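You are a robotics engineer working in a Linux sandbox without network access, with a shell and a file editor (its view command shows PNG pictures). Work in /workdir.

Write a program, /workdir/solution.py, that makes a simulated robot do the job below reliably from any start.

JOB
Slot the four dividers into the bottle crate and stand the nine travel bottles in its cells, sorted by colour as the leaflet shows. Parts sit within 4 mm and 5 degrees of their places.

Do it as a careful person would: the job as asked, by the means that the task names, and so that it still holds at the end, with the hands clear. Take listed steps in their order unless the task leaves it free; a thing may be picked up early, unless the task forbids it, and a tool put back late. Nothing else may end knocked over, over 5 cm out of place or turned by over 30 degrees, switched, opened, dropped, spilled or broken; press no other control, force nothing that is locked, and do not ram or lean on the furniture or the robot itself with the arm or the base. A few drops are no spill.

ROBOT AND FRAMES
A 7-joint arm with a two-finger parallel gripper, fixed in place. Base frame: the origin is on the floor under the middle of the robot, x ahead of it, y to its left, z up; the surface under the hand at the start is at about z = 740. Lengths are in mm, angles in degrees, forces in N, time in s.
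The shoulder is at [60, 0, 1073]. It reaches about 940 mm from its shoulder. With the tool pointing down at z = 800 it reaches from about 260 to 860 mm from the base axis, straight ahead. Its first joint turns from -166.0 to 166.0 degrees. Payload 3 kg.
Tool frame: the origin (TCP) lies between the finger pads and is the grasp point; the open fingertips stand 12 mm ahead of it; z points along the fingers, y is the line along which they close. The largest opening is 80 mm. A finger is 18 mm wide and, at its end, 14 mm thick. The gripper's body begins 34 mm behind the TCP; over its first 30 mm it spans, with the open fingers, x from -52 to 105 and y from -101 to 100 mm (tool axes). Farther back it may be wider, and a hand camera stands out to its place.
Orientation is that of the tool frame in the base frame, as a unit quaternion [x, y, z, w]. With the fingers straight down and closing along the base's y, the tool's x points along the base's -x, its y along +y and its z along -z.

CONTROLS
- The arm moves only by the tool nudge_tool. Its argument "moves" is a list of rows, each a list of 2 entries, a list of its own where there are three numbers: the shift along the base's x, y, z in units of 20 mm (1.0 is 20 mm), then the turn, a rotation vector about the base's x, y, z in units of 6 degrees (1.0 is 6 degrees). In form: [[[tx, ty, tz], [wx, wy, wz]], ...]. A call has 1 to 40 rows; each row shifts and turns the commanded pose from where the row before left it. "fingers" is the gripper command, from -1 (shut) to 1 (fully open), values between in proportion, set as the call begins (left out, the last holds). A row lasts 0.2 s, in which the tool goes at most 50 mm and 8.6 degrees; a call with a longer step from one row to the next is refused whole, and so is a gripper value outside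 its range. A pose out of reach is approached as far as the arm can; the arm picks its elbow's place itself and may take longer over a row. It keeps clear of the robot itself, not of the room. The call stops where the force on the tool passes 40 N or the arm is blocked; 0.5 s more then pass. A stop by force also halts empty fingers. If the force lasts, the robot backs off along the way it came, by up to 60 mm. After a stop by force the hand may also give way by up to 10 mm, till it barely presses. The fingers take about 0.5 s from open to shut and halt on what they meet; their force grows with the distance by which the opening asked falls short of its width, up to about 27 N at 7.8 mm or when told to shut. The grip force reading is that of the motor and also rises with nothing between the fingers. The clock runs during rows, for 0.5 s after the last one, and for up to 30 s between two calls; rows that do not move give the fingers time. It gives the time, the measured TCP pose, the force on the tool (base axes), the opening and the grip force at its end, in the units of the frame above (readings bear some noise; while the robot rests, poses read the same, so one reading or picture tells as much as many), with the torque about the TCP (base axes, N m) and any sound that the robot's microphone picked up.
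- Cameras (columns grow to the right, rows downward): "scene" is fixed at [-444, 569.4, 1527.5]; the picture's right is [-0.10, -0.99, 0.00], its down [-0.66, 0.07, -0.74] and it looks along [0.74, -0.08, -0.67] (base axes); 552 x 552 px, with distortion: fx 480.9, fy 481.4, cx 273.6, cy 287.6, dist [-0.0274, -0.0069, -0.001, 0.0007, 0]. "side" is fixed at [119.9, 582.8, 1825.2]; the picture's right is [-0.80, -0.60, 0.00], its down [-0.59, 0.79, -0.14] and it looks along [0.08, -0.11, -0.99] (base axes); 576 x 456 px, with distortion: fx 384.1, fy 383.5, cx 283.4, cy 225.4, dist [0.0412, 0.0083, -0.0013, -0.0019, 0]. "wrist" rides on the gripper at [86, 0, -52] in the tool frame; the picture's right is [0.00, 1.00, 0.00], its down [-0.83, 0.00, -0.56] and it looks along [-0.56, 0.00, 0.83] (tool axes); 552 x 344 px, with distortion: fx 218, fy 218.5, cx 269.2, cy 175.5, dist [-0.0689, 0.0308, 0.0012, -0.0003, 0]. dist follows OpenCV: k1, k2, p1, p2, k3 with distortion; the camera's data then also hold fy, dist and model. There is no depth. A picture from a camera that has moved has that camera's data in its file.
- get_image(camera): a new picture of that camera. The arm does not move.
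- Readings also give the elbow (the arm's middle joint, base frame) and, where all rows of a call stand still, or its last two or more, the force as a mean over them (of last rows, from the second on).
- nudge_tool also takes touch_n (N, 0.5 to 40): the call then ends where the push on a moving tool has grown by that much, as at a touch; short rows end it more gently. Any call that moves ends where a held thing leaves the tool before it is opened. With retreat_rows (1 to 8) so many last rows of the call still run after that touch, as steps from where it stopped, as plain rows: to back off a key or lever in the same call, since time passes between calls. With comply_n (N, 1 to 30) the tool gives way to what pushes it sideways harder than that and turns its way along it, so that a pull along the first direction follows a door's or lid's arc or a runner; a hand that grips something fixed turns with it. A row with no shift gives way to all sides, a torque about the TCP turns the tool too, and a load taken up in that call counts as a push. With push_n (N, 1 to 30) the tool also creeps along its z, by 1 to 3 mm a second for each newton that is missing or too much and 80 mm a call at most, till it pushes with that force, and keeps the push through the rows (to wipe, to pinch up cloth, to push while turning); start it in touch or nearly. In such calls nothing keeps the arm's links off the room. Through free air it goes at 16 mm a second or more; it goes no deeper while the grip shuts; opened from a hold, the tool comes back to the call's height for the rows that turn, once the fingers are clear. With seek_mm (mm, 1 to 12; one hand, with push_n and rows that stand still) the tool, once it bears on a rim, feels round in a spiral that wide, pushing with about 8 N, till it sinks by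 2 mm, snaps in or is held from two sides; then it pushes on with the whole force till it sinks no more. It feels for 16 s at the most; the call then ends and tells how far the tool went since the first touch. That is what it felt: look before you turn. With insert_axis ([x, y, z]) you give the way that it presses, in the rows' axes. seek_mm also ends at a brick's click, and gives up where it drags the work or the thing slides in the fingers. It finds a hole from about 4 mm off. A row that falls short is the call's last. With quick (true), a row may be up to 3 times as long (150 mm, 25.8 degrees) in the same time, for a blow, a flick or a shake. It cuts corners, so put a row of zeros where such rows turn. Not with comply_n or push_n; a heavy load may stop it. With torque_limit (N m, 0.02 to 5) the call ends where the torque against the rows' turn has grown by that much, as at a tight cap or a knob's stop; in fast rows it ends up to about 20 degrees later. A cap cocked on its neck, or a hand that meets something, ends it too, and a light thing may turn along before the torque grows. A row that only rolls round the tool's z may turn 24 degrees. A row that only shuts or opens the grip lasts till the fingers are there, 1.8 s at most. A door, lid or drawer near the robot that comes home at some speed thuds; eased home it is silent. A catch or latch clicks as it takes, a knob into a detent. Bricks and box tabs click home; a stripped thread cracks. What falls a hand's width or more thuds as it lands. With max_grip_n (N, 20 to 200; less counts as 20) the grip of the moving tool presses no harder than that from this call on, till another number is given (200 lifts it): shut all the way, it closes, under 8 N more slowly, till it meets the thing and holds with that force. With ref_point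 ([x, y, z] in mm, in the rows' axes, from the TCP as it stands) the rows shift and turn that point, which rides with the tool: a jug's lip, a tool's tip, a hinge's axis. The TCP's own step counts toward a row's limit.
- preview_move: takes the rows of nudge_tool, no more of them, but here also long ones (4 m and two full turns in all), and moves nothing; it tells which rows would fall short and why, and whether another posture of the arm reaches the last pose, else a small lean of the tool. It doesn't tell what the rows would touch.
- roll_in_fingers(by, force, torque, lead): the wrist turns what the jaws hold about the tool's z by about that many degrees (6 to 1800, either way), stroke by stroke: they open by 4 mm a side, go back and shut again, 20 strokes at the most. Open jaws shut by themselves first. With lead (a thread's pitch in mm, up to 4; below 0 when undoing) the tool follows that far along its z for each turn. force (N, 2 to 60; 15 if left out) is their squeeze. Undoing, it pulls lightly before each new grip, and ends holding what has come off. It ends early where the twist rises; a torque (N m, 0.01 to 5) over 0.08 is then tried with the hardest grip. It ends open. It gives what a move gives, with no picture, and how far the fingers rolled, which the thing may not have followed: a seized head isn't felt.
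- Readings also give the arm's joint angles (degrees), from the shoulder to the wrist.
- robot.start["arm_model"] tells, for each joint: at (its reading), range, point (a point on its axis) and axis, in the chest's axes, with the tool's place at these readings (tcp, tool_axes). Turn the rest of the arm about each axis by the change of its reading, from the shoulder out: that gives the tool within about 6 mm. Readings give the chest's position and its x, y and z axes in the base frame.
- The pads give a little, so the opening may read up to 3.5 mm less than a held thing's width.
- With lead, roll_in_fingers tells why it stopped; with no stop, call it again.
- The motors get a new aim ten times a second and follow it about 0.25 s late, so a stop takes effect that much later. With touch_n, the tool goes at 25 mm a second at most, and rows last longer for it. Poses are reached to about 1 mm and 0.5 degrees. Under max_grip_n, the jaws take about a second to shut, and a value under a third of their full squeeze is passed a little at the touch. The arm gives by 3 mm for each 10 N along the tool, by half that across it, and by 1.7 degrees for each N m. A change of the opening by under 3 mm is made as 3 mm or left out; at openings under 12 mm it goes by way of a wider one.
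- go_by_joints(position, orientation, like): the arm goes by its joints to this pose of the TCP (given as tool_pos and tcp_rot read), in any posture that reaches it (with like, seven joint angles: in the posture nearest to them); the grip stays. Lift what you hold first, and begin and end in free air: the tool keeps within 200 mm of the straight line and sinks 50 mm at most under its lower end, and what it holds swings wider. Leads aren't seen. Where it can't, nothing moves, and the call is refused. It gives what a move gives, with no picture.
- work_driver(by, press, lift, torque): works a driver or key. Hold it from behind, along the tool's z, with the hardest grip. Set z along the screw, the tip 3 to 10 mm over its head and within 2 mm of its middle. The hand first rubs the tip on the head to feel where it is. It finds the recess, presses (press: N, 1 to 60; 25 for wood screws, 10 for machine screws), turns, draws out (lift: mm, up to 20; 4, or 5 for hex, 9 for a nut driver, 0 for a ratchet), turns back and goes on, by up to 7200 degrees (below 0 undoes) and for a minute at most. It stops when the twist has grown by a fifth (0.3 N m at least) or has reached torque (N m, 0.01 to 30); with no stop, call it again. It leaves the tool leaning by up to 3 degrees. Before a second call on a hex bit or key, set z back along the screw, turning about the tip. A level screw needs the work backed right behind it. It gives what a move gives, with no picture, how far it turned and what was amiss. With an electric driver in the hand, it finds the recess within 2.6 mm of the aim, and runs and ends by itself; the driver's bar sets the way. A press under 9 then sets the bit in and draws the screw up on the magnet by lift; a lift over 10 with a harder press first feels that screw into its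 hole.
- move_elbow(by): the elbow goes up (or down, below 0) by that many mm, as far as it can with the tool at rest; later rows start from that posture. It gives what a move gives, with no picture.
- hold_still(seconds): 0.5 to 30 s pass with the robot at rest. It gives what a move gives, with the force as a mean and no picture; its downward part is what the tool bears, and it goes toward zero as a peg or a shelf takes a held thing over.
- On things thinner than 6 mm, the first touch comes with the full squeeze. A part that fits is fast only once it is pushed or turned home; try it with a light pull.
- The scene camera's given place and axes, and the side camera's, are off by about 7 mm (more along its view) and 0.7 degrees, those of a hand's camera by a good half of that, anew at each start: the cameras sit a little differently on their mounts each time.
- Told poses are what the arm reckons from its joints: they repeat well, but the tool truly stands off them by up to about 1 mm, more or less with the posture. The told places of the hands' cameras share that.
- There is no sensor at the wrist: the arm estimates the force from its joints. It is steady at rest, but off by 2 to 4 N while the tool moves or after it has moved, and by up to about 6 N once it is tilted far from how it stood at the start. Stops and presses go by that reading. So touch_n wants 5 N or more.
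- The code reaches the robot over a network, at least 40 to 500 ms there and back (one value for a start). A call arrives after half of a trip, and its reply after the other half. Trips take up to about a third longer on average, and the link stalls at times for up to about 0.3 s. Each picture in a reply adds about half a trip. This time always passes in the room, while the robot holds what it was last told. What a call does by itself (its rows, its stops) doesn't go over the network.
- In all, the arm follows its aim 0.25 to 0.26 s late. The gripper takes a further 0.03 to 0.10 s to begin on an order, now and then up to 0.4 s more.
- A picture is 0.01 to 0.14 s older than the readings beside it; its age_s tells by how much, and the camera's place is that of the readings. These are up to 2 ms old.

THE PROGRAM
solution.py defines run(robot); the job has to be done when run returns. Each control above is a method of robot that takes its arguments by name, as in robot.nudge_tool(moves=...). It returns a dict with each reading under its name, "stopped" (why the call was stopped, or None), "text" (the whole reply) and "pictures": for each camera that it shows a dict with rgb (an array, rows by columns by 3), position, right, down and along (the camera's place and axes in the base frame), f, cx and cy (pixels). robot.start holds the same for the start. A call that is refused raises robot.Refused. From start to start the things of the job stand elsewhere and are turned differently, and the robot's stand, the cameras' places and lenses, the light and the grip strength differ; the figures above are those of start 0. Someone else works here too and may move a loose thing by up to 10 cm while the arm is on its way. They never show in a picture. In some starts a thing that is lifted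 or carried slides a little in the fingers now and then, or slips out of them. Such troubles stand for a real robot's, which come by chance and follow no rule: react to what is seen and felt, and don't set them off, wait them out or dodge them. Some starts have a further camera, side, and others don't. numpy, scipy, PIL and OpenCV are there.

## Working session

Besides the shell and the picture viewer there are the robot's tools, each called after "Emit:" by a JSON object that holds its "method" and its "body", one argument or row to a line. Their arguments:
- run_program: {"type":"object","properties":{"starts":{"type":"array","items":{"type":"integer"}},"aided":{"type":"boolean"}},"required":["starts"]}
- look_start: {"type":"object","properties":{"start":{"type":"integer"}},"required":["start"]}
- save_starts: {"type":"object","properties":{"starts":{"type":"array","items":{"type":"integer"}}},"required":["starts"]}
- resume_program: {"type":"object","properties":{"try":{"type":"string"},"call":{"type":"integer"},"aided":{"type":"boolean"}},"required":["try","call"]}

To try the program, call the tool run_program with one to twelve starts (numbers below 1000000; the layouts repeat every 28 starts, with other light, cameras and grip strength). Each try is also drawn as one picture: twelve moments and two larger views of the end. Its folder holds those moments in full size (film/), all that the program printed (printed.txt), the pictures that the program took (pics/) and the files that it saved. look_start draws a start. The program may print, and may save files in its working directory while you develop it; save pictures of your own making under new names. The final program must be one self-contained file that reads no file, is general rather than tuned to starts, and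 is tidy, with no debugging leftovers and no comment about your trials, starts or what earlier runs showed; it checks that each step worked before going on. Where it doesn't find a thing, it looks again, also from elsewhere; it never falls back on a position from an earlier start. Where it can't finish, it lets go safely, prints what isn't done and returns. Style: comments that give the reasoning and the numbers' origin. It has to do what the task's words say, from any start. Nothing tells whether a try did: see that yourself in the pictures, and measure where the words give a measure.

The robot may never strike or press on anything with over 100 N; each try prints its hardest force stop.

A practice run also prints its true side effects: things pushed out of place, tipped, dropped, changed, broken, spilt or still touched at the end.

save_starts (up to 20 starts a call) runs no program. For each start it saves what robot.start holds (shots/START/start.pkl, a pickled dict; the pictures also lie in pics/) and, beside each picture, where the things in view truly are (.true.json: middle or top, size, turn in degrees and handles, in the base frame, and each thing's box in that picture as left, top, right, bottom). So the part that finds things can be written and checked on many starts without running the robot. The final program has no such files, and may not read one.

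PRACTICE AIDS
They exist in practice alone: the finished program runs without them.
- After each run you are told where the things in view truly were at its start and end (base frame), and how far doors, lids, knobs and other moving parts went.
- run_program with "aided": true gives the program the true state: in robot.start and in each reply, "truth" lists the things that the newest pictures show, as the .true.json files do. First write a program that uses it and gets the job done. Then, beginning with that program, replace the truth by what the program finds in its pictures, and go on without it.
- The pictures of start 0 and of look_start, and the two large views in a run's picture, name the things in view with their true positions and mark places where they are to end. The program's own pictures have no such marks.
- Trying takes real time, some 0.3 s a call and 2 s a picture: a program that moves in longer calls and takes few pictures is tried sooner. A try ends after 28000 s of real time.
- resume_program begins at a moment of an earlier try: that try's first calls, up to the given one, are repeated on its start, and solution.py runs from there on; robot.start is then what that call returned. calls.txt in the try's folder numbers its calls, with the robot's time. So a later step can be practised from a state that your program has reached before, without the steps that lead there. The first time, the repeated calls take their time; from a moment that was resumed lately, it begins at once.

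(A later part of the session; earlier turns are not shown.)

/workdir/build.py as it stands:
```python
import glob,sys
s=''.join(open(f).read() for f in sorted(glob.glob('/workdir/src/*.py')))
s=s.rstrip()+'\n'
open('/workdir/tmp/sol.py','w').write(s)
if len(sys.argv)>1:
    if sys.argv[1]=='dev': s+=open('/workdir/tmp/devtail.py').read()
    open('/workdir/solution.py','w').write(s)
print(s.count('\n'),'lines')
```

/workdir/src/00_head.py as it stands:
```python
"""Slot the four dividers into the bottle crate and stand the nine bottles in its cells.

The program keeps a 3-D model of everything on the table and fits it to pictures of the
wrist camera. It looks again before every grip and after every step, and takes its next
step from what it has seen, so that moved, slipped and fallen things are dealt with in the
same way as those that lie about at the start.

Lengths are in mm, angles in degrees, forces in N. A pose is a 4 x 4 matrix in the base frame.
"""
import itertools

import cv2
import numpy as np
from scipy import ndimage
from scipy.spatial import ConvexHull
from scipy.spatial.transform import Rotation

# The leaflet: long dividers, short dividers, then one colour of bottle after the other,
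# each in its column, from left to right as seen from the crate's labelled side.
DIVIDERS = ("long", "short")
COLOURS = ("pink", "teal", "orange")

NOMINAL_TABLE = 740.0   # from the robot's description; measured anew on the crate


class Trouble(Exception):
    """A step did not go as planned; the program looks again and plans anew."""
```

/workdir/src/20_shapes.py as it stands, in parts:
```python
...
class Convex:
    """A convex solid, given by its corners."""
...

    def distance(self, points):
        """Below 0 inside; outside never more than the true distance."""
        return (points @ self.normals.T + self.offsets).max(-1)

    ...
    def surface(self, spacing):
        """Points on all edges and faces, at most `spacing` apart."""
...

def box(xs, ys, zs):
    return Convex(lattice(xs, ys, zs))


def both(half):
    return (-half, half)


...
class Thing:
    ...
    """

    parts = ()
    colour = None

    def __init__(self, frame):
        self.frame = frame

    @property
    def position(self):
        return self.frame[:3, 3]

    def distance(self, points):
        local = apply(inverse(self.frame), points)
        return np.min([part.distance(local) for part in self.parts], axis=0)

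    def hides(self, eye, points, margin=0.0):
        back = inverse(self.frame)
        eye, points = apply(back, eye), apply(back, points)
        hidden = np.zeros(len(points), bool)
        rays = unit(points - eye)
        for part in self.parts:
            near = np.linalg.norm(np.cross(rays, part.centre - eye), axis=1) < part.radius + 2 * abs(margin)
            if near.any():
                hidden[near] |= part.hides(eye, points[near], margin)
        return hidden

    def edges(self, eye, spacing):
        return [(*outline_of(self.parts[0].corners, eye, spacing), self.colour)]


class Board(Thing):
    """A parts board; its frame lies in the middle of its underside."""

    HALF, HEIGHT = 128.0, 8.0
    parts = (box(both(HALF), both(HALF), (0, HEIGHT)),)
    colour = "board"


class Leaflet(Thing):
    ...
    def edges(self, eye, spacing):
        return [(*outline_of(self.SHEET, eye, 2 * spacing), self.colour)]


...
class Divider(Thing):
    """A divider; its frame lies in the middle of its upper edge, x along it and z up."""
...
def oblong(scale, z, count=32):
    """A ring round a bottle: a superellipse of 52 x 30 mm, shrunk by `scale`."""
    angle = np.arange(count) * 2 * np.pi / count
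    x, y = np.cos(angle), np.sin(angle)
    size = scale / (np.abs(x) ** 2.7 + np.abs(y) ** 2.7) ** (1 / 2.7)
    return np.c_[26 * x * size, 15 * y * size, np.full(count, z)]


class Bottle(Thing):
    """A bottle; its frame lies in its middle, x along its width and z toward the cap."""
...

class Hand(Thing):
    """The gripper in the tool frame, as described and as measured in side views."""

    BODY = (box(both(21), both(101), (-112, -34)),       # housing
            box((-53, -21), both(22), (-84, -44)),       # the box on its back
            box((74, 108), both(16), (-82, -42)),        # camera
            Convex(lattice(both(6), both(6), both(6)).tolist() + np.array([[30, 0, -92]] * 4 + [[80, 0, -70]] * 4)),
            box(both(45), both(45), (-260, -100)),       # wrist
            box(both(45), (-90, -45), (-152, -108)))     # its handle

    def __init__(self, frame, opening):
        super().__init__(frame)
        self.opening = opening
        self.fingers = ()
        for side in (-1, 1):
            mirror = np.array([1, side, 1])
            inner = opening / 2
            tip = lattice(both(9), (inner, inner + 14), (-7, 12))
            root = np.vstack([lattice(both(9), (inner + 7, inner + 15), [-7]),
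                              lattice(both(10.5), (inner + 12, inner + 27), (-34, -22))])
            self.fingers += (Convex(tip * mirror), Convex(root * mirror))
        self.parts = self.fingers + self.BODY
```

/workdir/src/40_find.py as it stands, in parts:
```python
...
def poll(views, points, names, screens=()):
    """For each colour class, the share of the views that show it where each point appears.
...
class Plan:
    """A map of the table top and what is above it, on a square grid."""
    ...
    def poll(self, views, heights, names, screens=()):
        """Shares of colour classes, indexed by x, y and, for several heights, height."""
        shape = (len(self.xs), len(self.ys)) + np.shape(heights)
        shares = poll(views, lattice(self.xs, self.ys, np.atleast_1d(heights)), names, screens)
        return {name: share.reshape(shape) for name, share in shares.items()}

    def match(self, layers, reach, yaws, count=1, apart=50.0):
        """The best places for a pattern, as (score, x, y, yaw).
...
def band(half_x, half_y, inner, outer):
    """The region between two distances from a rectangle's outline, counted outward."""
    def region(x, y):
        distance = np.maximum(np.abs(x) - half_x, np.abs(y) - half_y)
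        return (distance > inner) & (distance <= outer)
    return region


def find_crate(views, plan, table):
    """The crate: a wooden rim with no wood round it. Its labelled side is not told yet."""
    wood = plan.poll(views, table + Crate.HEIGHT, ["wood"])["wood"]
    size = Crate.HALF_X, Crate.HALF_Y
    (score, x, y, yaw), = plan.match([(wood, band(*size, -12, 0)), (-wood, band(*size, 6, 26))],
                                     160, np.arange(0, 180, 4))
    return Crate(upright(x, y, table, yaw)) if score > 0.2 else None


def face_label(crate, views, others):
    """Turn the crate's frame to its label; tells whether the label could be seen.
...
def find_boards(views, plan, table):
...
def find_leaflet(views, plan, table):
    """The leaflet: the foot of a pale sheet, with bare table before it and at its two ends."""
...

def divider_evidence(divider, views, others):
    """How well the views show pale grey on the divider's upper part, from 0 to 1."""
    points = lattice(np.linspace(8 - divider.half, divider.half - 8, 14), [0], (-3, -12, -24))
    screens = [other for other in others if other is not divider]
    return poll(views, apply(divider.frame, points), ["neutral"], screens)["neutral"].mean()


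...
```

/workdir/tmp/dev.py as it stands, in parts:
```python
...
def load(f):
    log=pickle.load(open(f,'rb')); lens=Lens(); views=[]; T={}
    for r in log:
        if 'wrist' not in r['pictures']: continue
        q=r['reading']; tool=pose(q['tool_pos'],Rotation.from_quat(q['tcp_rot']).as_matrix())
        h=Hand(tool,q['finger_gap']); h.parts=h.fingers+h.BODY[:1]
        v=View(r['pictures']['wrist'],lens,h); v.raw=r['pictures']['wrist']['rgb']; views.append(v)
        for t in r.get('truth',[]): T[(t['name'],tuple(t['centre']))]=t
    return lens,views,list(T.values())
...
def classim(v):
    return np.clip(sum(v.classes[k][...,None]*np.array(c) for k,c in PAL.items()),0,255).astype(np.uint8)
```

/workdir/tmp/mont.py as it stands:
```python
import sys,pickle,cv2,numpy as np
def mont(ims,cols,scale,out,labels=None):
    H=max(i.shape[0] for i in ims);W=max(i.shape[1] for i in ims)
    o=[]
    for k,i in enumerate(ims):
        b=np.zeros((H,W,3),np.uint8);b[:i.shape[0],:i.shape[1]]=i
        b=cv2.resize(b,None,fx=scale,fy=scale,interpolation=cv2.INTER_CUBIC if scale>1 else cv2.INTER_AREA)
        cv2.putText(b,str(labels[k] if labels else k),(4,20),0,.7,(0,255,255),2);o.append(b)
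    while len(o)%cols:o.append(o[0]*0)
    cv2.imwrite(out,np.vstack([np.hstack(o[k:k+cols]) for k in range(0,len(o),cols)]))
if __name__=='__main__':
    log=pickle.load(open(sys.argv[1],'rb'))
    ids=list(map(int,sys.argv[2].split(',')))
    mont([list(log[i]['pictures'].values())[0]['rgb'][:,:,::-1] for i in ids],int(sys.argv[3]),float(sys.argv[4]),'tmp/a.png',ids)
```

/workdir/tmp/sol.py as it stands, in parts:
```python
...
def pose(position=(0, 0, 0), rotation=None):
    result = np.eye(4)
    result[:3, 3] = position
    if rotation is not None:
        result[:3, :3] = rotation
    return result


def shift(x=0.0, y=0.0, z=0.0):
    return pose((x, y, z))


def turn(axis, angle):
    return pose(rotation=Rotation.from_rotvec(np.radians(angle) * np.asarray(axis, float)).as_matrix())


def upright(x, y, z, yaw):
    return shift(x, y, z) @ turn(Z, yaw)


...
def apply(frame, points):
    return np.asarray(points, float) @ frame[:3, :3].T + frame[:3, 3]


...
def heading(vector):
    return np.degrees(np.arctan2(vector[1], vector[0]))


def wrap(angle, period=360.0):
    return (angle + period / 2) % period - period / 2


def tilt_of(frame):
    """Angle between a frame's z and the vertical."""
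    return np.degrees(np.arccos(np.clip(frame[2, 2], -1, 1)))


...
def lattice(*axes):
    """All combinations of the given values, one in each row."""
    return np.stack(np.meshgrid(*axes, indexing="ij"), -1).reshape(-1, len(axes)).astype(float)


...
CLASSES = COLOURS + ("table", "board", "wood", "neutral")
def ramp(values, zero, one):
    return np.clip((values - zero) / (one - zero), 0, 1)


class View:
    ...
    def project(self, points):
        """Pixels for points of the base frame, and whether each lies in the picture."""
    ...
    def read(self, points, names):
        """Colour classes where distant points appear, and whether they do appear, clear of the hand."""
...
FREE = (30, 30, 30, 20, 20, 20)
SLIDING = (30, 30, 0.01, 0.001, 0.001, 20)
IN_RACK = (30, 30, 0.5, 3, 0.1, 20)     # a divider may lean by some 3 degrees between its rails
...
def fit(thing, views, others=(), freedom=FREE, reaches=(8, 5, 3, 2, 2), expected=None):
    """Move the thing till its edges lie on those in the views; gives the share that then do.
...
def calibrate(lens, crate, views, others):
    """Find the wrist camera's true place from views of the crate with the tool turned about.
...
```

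```bash
cd /workdir && python3 - <<'E'
import re
p='src/00_head.py'; s=open(p).read()
s=s.replace("import itertools\n","import functools\nimport itertools\nfrom collections import namedtuple\n")
open(p,'w').write(s)

p='src/20_shapes.py'; s=open(p).read()
s=s.replace('''def box(xs, ys, zs):''','''@functools.lru_cache(maxsize=256)
def skin_of(parts):
    """Points on the surface of some convex parts, closer together on the small ones."""
    return np.vstack([part.surface(np.clip(part.radius / 4, 5, 30)) for part in parts])


def box(xs, ys, zs):''')
s=s.replace('''    def distance(self, points):
        local =''','''    @property
    def skin(self):
        return apply(self.frame, skin_of(self.parts))

    def at(self, frame):
        """A copy in another pose."""
        twin = copy.copy(self)
        twin.frame = frame
        return twin

    def distance(self, points):
        local =''')
a=s.index('class Hand(Thing)')
s=s[:a]+'''@functools.lru_cache(maxsize=None)
def finger_parts(opening):
    inner = opening / 2
    tip = lattice(both(9), (inner, inner + 14), (-7, 12))
    root = np.vstack([lattice(both(9), (inner + 7, inner + 15), [-7]),
                      lattice(both(10.5), (inner + 12, inner + 27), (-34, -22))])
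    return tuple(Convex(corners * [1, side, 1]) for corners in (tip, root) for side in (-1, 1))


class Hand(Thing):
    """The gripper in the tool frame, as described and as measured in side views."""

    HOUSING = box(both(21), both(101), (-112, -34))
    REST = (box((-53, -21), both(22), (-84, -44)),       # the box on the housing's back
            box((74, 108), both(16), (-82, -42)),        # the camera
            box((21, 80), both(8), (-100, -64)),         # its bracket
            box(both(45), both(45), (-260, -100)),       # the wrist
            box(both(45), (-90, -45), (-152, -108)))     # its handle

    def __init__(self, frame, opening, whole=True):
        """Unless `whole`, only the parts that the wrist camera can see."""
        super().__init__(frame)
        self.fingers = finger_parts(round(opening))
        self.parts = self.fingers + (self.HOUSING,) + (self.REST if whole else ())


'''
s=s.replace('''class Board(Thing):''','''class Table(Thing):
    """As much of the table top as was seen; its frame lies on the surface."""

    def __init__(self, points):
        super().__init__(shift(z=NOMINAL_TABLE))
        self.low, self.high = points[:, :2].min(0), points[:, :2].max(0)
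        ring = points[ConvexHull(points[:, :2]).vertices, :2]
        self.outline = Convex([(x, y, z) for x, y in ring for z in both(1e4)])

    def inset(self, points):
        """How far inside the table's edge points lie, given by x and y."""
        return -self.outline.distance(np.c_[points[:, :2], np.zeros(len(points))])


class Board(Thing):''')
open(p,'w').write(s)
p='src/00_head.py'; s=open(p).read()
s=s.replace("import functools\n","import copy\nimport functools\n"); open(p,'w').write(s)
p='tmp/dev.py'; s=open(p).read()
s=s.replace("h=Hand(tool,q['finger_gap']); h.parts=h.fingers+h.BODY[:1]","h=Hand(tool,q['finger_gap'],False)"); open(p,'w').write(s)

p='src/40_find.py'; s=open(p).read()
a=s.index('def divider_evidence')
s=s[:a]+'''def divider_quality(divider, views, others):
    """How well the views show grey all along the divider's upper part and none past its ends."""
    xs = np.r_[-divider.half - 12, np.linspace(8 - divider.half, divider.half - 8, 12), divider.half + 12]
    points = lattice(xs, [0], (-3, -12, -24))
    screens = [other for other in others if other is not divider]
    grey = poll(views, apply(divider.frame, points), ["neutral"], screens)["neutral"].reshape(len(xs), -1).mean(1)
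    return grey[1:-1].reshape(6, 2).mean(1).min() - 0.7 * grey[[0, -1]].max()


def find_dividers(views, plan, table, wanted, others):
    """Dividers that stand in their racks: thin grey lines at the height of their upper edges."""
    top = table + Board.HEIGHT + Divider.HEIGHT
    grey = plan.poll(views, top - 4, ["neutral"], others)["neutral"]
    candidates = []
    for kind in DIVIDERS:
        half = Divider.LENGTHS[kind] / 2
        layers = [(grey, band(half, 0, -9, plan.cell * 0.6)),
                  (-0.6 * grey, band(half, 0, 7, 16)),
                  (-0.4 * grey, lambda x, y: (np.abs(np.abs(x) - half - 17) < 13) & (np.abs(y) < 3))]
        for _, x, y, yaw in plan.match(layers, half + 32, np.arange(0, 180, 2), wanted[kind] and 6, apart=30):
            divider = Divider(upright(x, y, top, yaw), kind)
            share = fit(divider, views, others, IN_RACK, (6, 4, 3, 2))
            candidates.append((share * divider_quality(divider, views, others), divider))
    found = []
    for quality, divider in sorted(candidates, key=lambda entry: -entry[0]):
        middle = apply(divider.frame, lattice((-30, 0, 30), [0], [-20]))
        needed = sum(other.kind == divider.kind for other in found) < wanted[divider.kind]
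        if quality > 0.12 and needed and all(other.distance(middle).min() > 10 for other in found + others):
            found.append(divider)
    return found


# Points just inside a bottle's body and cap, at which a guess of its pose is tested.
BODY_POINTS = np.vstack([oblong(0.75, z, 8) for z in np.linspace(-60, 36, 6)])
CAP_POINTS = np.vstack([oblong(0.75, z, 8) for z in (50, 62)])

# How much each colour class speaks for a body or a cap being where it is seen. Ground speaks
# against it, but less so where a bottle can look like it: teal at a glancing angle like the
# table, and the orange bottles' white label like a board.
EVIDENCE = {"pink": {"pink": 1.2, "table": -1.5, "board": -1.5, "wood": -0.7},
            "teal": {"teal": 2.0, "table": -0.5, "board": -1.5, "wood": -0.7},
            "orange": {"orange": 1.2, "wood": 1.0, "table": -1.5, "board": -0.7},
            "cap": {"neutral": 1.0, "table": -1.0, "board": -1.0, "wood": -1.0, "pink": -0.5, "teal": -0.5}}


def evidence(shares, name):
    return sum(weight * shares[seen] for seen, weight in EVIDENCE[name].items())


def bottle_quality(bottle, views, others):
    """How well the views show the bottle's colour on its body and white on its cap, from 0 to 1."""
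    screens = [other for other in others if other is not bottle]
    shares = poll(views, apply(bottle.frame, np.vstack([BODY_POINTS, CAP_POINTS])), CLASSES, screens)
    body, cap = evidence(shares, bottle.colour)[:len(BODY_POINTS)], evidence(shares, "cap")[len(BODY_POINTS):]
    return np.sqrt(ramp(body.mean(), 0, 0.7)) * ramp(cap.mean(), 0, 1)


def resting(attitudes):
    """The attitudes, each raised so that the bottle rests on level ground at height 0."""
    return [shift(z=-apply(frame, Bottle.SKIN)[:, 2].min()) @ frame for frame in attitudes]


STANDING = resting(turn(Z, yaw) for yaw in range(0, 180, 15))
FALLEN = resting(turn(Z, yaw) @ turn(Y, tilt) @ turn(Z, roll)
                 for yaw in range(0, 360, 12) for tilt in (25, 45, 65, 90) for roll in (0, 90))


def guess_bottle(views, spot, colour, attitudes, floors, others):
    """The likeliest poses, a few, of a bottle that has part of its body over the spot."""
    cell, span = 5.0, 45
    reach = span + max(np.abs(apply(attitude, Bottle.SKIN)[:, :2]).max() for attitude in attitudes) + cell
    plan, heights = Plan(spot - reach, spot + reach + cell, cell), np.arange(min(floors), max(floors) + 150, cell)
    shares = plan.poll(views, heights, CLASSES, [other for other in others if not isinstance(other, Bottle)])
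    volumes = evidence(shares, colour), evidence(shares, "cap")
    points = lattice(plan.xs, plan.ys, heights)
    for thing in others:
        if thing.distance(np.array([[*spot, floors[0] + 40]])) < 1.5 * reach:
            taken = thing.distance(points).reshape(volumes[0].shape) < 0
            volumes[0][taken] = volumes[1][taken] = -1
    places = lattice(*(np.arange(middle - span, middle + span + 1, cell) for middle in spot), floors)
    guesses = []
    for attitude in attitudes:
        score = 0
        for volume, probes, weight in zip(volumes, (BODY_POINTS, CAP_POINTS), (0.65, 0.35)):
            cells = ((places[:, None] + apply(attitude, probes) - points[0]) / cell).round().astype(int)
            score = score + weight * volume[tuple(np.moveaxis(cells, -1, 0))].mean(1)
        guesses.append((score.max(), shift(*places[score.argmax()]) @ attitude))
    guesses.sort(key=lambda guess: -guess[0])
    chosen = []
    for score, frame in guesses:
        unlike = all(frame[:3, 2] @ other[:3, 2] < 0.9 or abs(frame[:3, 0] @ other[:3, 0]) < 0.7 for other in chosen)
        if score > max(0.2, guesses[0][0] - 0.15) and unlike and len(chosen) < 4:
            chosen.append(frame)
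    return chosen


def best_bottle(views, guesses, colour, others):
    """Fit a bottle from each guessed pose; gives the best one's quality and that bottle."""
    tried = [(0.0, None)]
    for frame in guesses:
        bottle = Bottle(frame, colour)
        share = fit(bottle, views, others, (10, 10, 10, 8, 8, 15), (6, 4, 3, 2, 2))
        middle = apply(bottle.frame, lattice([0], [0], (-50, -25, 0, 25, 50)))
        if all(other.distance(middle).min() > 3 for other in others):
            tried.append((share * bottle_quality(bottle, views, others), bottle))
    return max(tried, key=lambda entry: entry[0])


def find_bottles(views, table, wanted, attitudes, floors, others):
    """Bottles in the given attitudes; `wanted` tells how many of each colour, beside the `others`.

    Places where all views agree on a colour are tried in turn, the clearest first.
    """
    plan, heights = Plan(table.low, table.high, 10.0), np.arange(min(floors) + 15, max(floors) + 110, 15)
    shares = plan.poll(views, heights, CLASSES, [other for other in others if not isinstance(other, Bottle)])
    columns = lattice(plan.xs, plan.ys)
    found = []
    for colour in COLOURS:
        heat = ndimage.gaussian_filter(np.clip(evidence(shares, colour), 0, None), 1.2).max(2).ravel()
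        heat[table.inset(columns) < -20] = 0
        tried = [apply(other.frame, BODY_POINTS)[:, :2] for other in others if other.colour == colour]
        missing = wanted[colour]
        for _ in range(missing + 6):
            for points in tried:
                heat[np.linalg.norm(columns[:, None] - points, axis=-1).min(1) < 25] = 0
            if heat.max() < 0.08 or not missing:
                break
            spot = columns[heat.argmax()]
            guesses = guess_bottle(views, spot, colour, attitudes, floors, others + found)
            quality, bottle = best_bottle(views, guesses, colour, others + found)
            tried = [spot[None]]
            if quality > 0.3:
                found.append(bottle)
                tried.append(apply(bottle.frame, BODY_POINTS)[:, :2])
                missing -= 1
    return found


'''
s=s.replace('''def find_crate(views, plan, table):''','''def find_table(views):
    plan = Plan((-1000, -1000), (1001, 1001), 20.0)
    green = ndimage.binary_opening(plan.poll(views, NOMINAL_TABLE, ["table"])["table"] > 0.5, np.ones((3, 3)))
    return Table(lattice(plan.xs, plan.ys)[green.ravel()]) if green.any() else None


def find_crate(views, plan, table):''')
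open(p,'w').write(s)
E
cat > tmp/t5.py <<'E'
from dev import *
def terr(thing,T,key):
    c=thing.position-(35*Z if isinstance(thing,Divider) else 0)
    best=min([t for t in T if key in t['name']],key=lambda t:np.linalg.norm(np.array(t['centre'])-c))
    return best,np.array(c-best['centre'])
for s in map(int,sys.argv[1:]):
    lens,V,T=load(f'data/s{s}.pkl'); t0=time.time()
    tb=find_table(V); lo,hi=tb.low-40,tb.high+40
    crate=find_crate(V[:-5],Plan(lo,hi,4),740)
    fit(crate,V[:-5],(),(30,30,10,.001,.001,20)); q=calibrate(lens,crate,V[-5:],())
    table=crate.position[2]; ok=face_label(crate,V,()); b,e=terr(crate,T,'crate')
    boards=find_boards(V,Plan(lo,hi,6),table); lf=find_leaflet(V,Plan(lo,hi,6),table)
    [fit(b,V,[crate],SLIDING) for b in boards+[lf]]
    solids=[crate]+([lf] if lf else [])
    D=[]
    for b in boards:
        w={k:2-sum(d.kind==k for d in D) for k in DIVIDERS}
        D+=find_dividers(V,Plan(b.position[:2]-220,b.position[:2]+220,3),table,w,solids+D)
    print(s,'div',' | '.join('%s e%.1f y%.1f q%.2f'%(d.kind[0],np.linalg.norm(terr(d,T,d.kind)[1][:2]),wrap(heading(d.frame[:3,0])-terr(d,T,d.kind)[0]['yaw'],180),divider_quality(d,V,solids+D)) for d in D),round(time.time()-t0,1))
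    B=[]
    for att in (STANDING,STANDING+FALLEN):
        w={c:3-sum(b.colour==c for b in B) for c in COLOURS}
        if any(w.values()): B+=find_bottles(V,tb,w,att,(table,table+8),solids+B)
    out=[]
    for b in B:
        sh=fit(b,V,solids+B,FREE,(3,2,2)); t,e=terr(b,T,b.colour)
        out.append('%s e%.0f t%.0f/%d q%.2f/%.2f'%(b.colour[0],np.linalg.norm(e),tilt_of(b.frame),t['tilt'],sh,bottle_quality(b,V,solids+B)))
    print('   ',len(B),' | '.join(out),round(time.time()-t0,1),flush=True)
E
python3 build.py; export OMP_NUM_THREADS=1; (python3 tmp/t5.py 0 1 2 3 6 7 > tmp/o1.txt 2>&1 &); python3 tmp/t5.py 8 9 11 15 19 25 > tmp/o2.txt 2>&1; sleep 15; cat tmp/o1.txt tmp/o2.txt
```

```text
885 lines
0 div l e2.0 y-0.6 q0.82 | s e1.5 y-0.7 q0.75 | s e1.1 y-0.7 q0.67 5.4
    6 p e1 t0/0 q0.90/0.95 | p e1 t0/0 q0.91/0.91 | p e0 t0/0 q0.83/0.79 | t e0 t0/0 q0.88/0.97 | t e0 t1/0 q0.87/0.90 | t e1 t0/0 q0.86/0.89 31.8
1 div l e1.7 y-0.1 q0.90 | s e0.2 y-0.3 q0.78 | l e2.1 y-0.1 q0.83 | s e0.4 y-0.4 q0.63 5.0
    5 p e0 t0/0 q0.77/0.89 | p e1 t1/0 q0.86/0.96 | t e1 t0/0 q0.89/0.90 | t e1 t0/0 q0.84/0.95 | t e1 t1/0 q0.80/0.96 34.6
2 div s e0.8 y0.3 q0.78 | l e2.5 y-0.0 q0.70 | s e2.4 y-0.0 q0.72 | l e2.4 y-0.0 q0.65 4.9
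    6 p e3 t0/0 q0.90/0.90 | p e2 t0/0 q0.87/0.81 | p e3 t0/0 q0.84/0.90 | t e2 t0/0 q0.97/0.93 | t e3 t91/91 q0.87/0.47 | t e3 t0/0 q0.90/0.94 40.4
3 div s e1.5 y0.3 q0.74 | l e1.1 y0.2 q0.65 | l e0.9 y0.1 q0.53 | s e2.0 y0.7 q0.59 4.6
    7 p e2 t0/0 q0.92/0.93 | p e2 t0/0 q0.95/0.94 | t e2 t0/0 q0.94/0.97 | t e2 t0/0 q0.85/0.95 | t e2 t0/0 q0.94/0.88 | p e2 t91/90 q0.80/0.84 | o e79 t49/44 q0.37/0.94 28.7
6 div l e3.7 y0.2 q0.82 | l e1.3 y0.2 q0.85 | s e1.3 y0.1 q0.68 | s e2.4 y0.1 q0.59 4.7
    6 p e1 t0/0 q0.78/0.90 | p e1 t0/0 q0.84/0.95 | p e1 t0/0 q0.79/0.78 | t e0 t57/57 q0.77/0.90 | t e0 t0/0 q0.84/0.96 | t e1 t0/0 q0.68/0.68 36.6
7 div s e2.4 y-0.2 q0.68 | s e3.7 y-0.1 q0.59 | l e4.4 y-0.1 q0.56 | l e1.4 y-0.2 q0.53 4.5
    5 p e2 t0/0 q0.91/0.95 | p e2 t0/0 q0.89/0.93 | t e2 t0/0 q0.89/0.96 | t e2 t0/0 q0.88/0.94 | t e2 t90/90 q0.87/0.73 48.6
8 div l e1.3 y-0.7 q0.85 | l e3.0 y-0.8 q0.83 | s e2.0 y-1.0 q0.67 | s e2.1 y-0.8 q0.62 4.5
    6 p e2 t0/0 q0.84/0.92 | p e1 t0/0 q0.87/0.87 | t e1 t0/0 q0.87/0.97 | t e1 t0/0 q0.86/0.95 | t e1 t0/0 q0.76/0.61 | p e2 t91/90 q0.91/0.38 27.2
9 div l e0.7 y0.3 q0.83 | s e1.7 y0.2 q0.74 | s e1.2 y0.1 q0.73 | l e2.2 y0.5 q0.66 4.7
    6 p e2 t0/0 q0.98/0.92 | p e1 t0/0 q0.94/0.95 | p e1 t0/0 q0.92/0.93 | t e2 t90/90 q0.84/0.59 | t e2 t0/0 q0.87/0.95 | t e2 t0/0 q0.92/0.81 43.8
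11 div s e2.0 y0.2 q0.67 | s e1.3 y0.1 q0.63 | l e2.1 y0.1 q0.37 5.7
    6 p e2 t0/0 q0.85/0.95 | p e2 t1/0 q0.79/0.84 | p e2 t0/0 q0.79/0.62 | t e1 t0/0 q0.85/0.97 | t e2 t0/0 q0.86/0.94 | t e1 t1/0 q0.80/0.82 33.8
15 div l e1.2 y0.0 q0.75 | l e1.7 y-0.1 q0.64 | s e1.0 y-0.5 q0.59 | s e1.5 y-0.4 q0.49 4.1
    3 p e1 t0/0 q0.88/0.90 | p e1 t1/0 q0.76/0.84 | p e12 t85/91 q0.42/0.77 40.3
19 div s e1.1 y-0.2 q0.63 | s e0.9 y-0.3 q0.63 | l e2.0 y-0.4 q0.59 | l e0.8 y-0.7 q0.41 3.9
    4 p e2 t0/0 q0.87/0.91 | p e1 t0/0 q0.89/0.92 | t e2 t0/0 q0.90/0.97 | t e2 t0/0 q0.91/0.94 42.5
25 div s e2.2 y-0.6 q0.92 | l e3.5 y-0.5 q0.84 | l e0.7 y-0.2 q0.82 | s e1.5 y-0.4 q0.55 5.3
    5 p e2 t0/0 q0.89/0.97 | p e2 t0/0 q0.89/0.96 | t e2 t0/0 q0.89/0.96 | t e1 t0/0 q0.81/0.95 | t e22 t87/87 q0.69/0.63 42.9
```

```bash
cd /workdir && cat > tmp/t7.py <<'E'
from dev import *
ims=[]
for s,ids in ((15,(3,7)),(19,(2,8)),(11,(0,4))):
    lens,V,T=load(f'data/s{s}.pkl'); print(lens.table_colour)
    for i in ids: ims+=[V[i].raw[:,:,::-1],classim(V[i])]
mont(ims,4,.9,'tmp/a.png')
E
python3 tmp/t7.py
```

```text
(np.float32(-0.11949825), np.float32(-0.1627214))
(np.float32(-0.14213657), np.float32(-0.17204666))
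(np.float32(-0.17276812), np.float32(-0.11458874))
```

View /workdir/tmp/a.png

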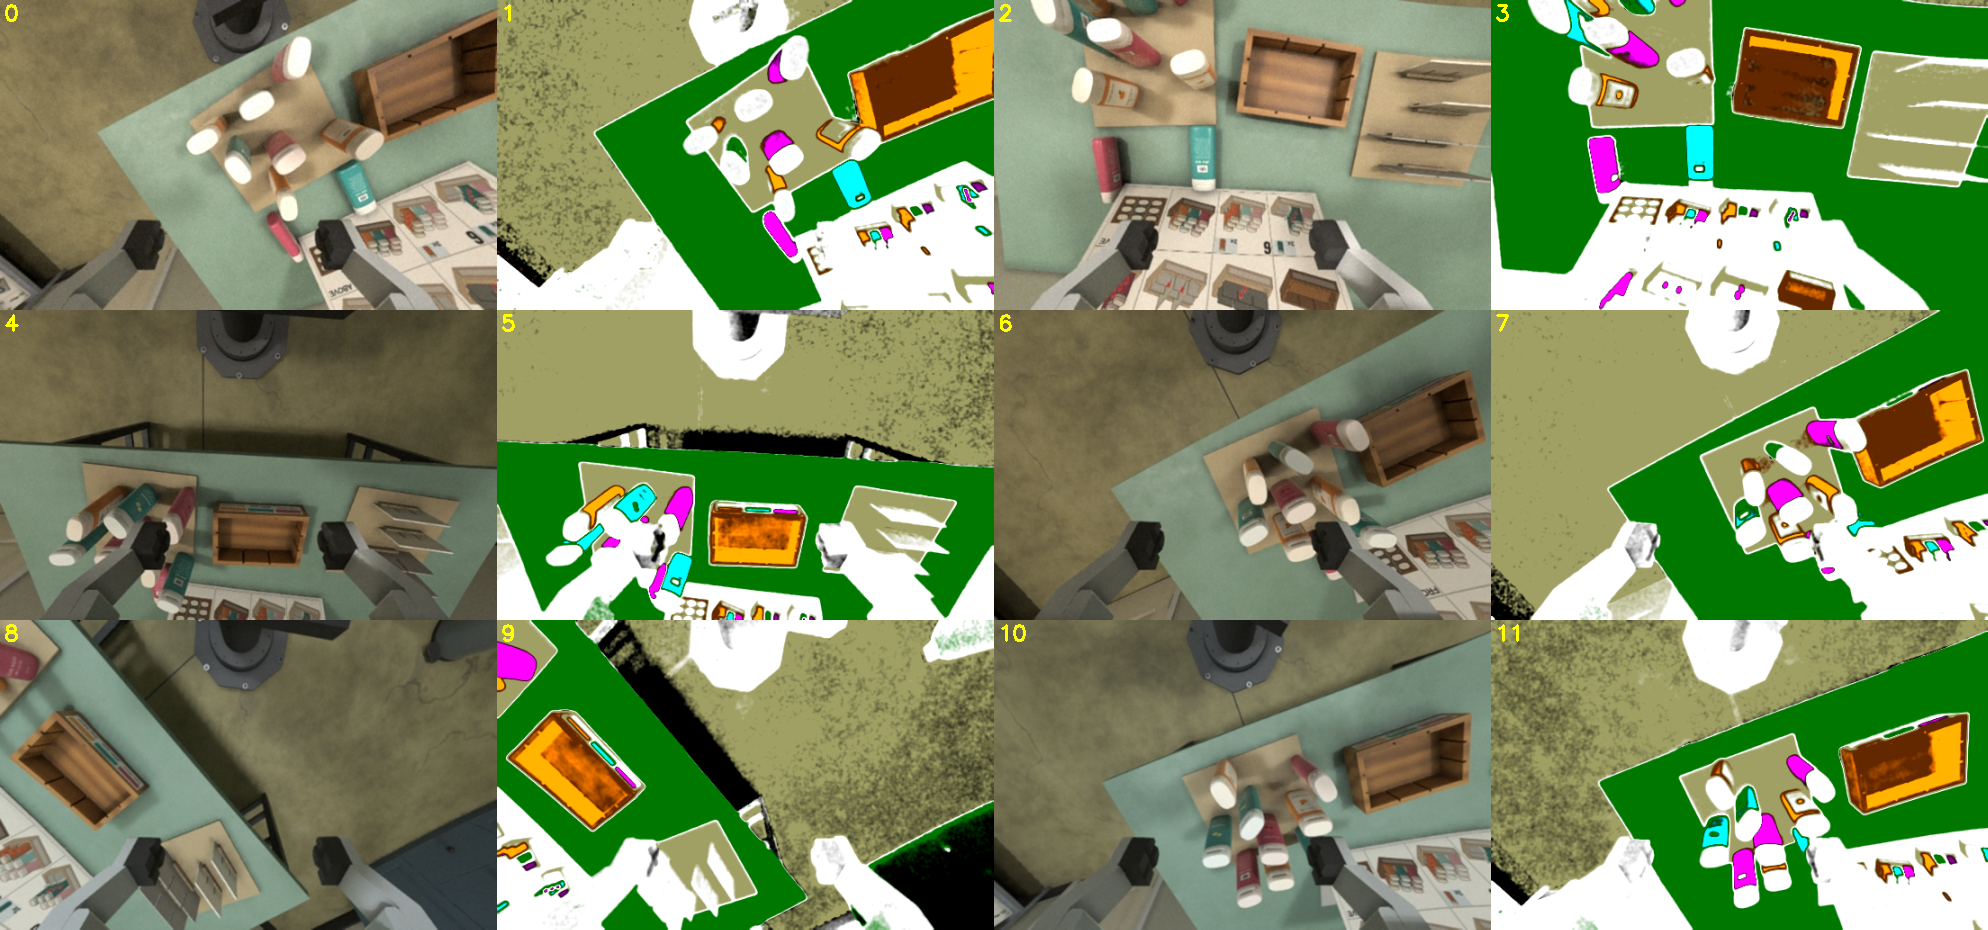

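```bash
cd /workdir && cat > tmp/t7.py <<'E'
from dev import *
ims=[]
for s in (15,19,25,6,7,1):
    lens,V,T=load(f'data/s{s}.pkl')
    for t in T:
        if 'travel' in t['name'] and t['tilt']>5 and np.hypot(*t['centre'][:2])>580:
            P=np.array([t['centre']],float)
            c=[(np.linalg.norm(v.eye-P[0])-(200 if v.read(P,['pink'])[1][0] else 0),i) for i,v in enumerate(V) if v.project(P)[1][0]]
            for _,i in sorted(c)[:2]:
                u=V[i].project(P)[0][0]
                ims.append(cv2.getRectSubPix(V[i].raw[:,:,::-1].copy(),(130,130),tuple(map(float,u))))
            print(s,t['name'],t['centre'],[ (x['centre'],x['yaw']) for x in T if 'leaf' in x['name']])
mont(ims,6,2.5,'tmp/a.png')
E
python3 tmp/t7.py
```

```text
15 pink travel bottle [644.0, -177.0, 765.0] [([756.0, 64.0, 873.0], -85.0)]
15 teal travel bottle [596.0, 15.0, 755.0] [([756.0, 64.0, 873.0], -85.0)]
19 pink travel bottle [815.0, -178.0, 755.0] [([932.0, 60.0, 873.0], -97.0)]
25 pink travel bottle [734.0, 395.0, 765.0] [([636.0, 691.0, 873.0], -44.0)]
25 teal travel bottle [595.0, 504.0, 758.0] [([636.0, 691.0, 873.0], -44.0)]
6 teal travel bottle [467.0, -388.0, 790.0] [([619.0, -421.0, 873.0], -144.0)]
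6 orange travel bottle [393.0, -457.0, 796.0] [([619.0, -421.0, 873.0], -144.0)]
7 pink travel bottle [653.0, -525.0, 755.0] [([844.0, 36.0, 873.0], -88.0)]
1 pink travel bottle [829.0, 242.0, 755.0] [([660.0, 643.0, 873.0], -46.0)]
1 orange travel bottle [776.0, 307.0, 755.0] [([660.0, 643.0, 873.0], -46.0)]
```

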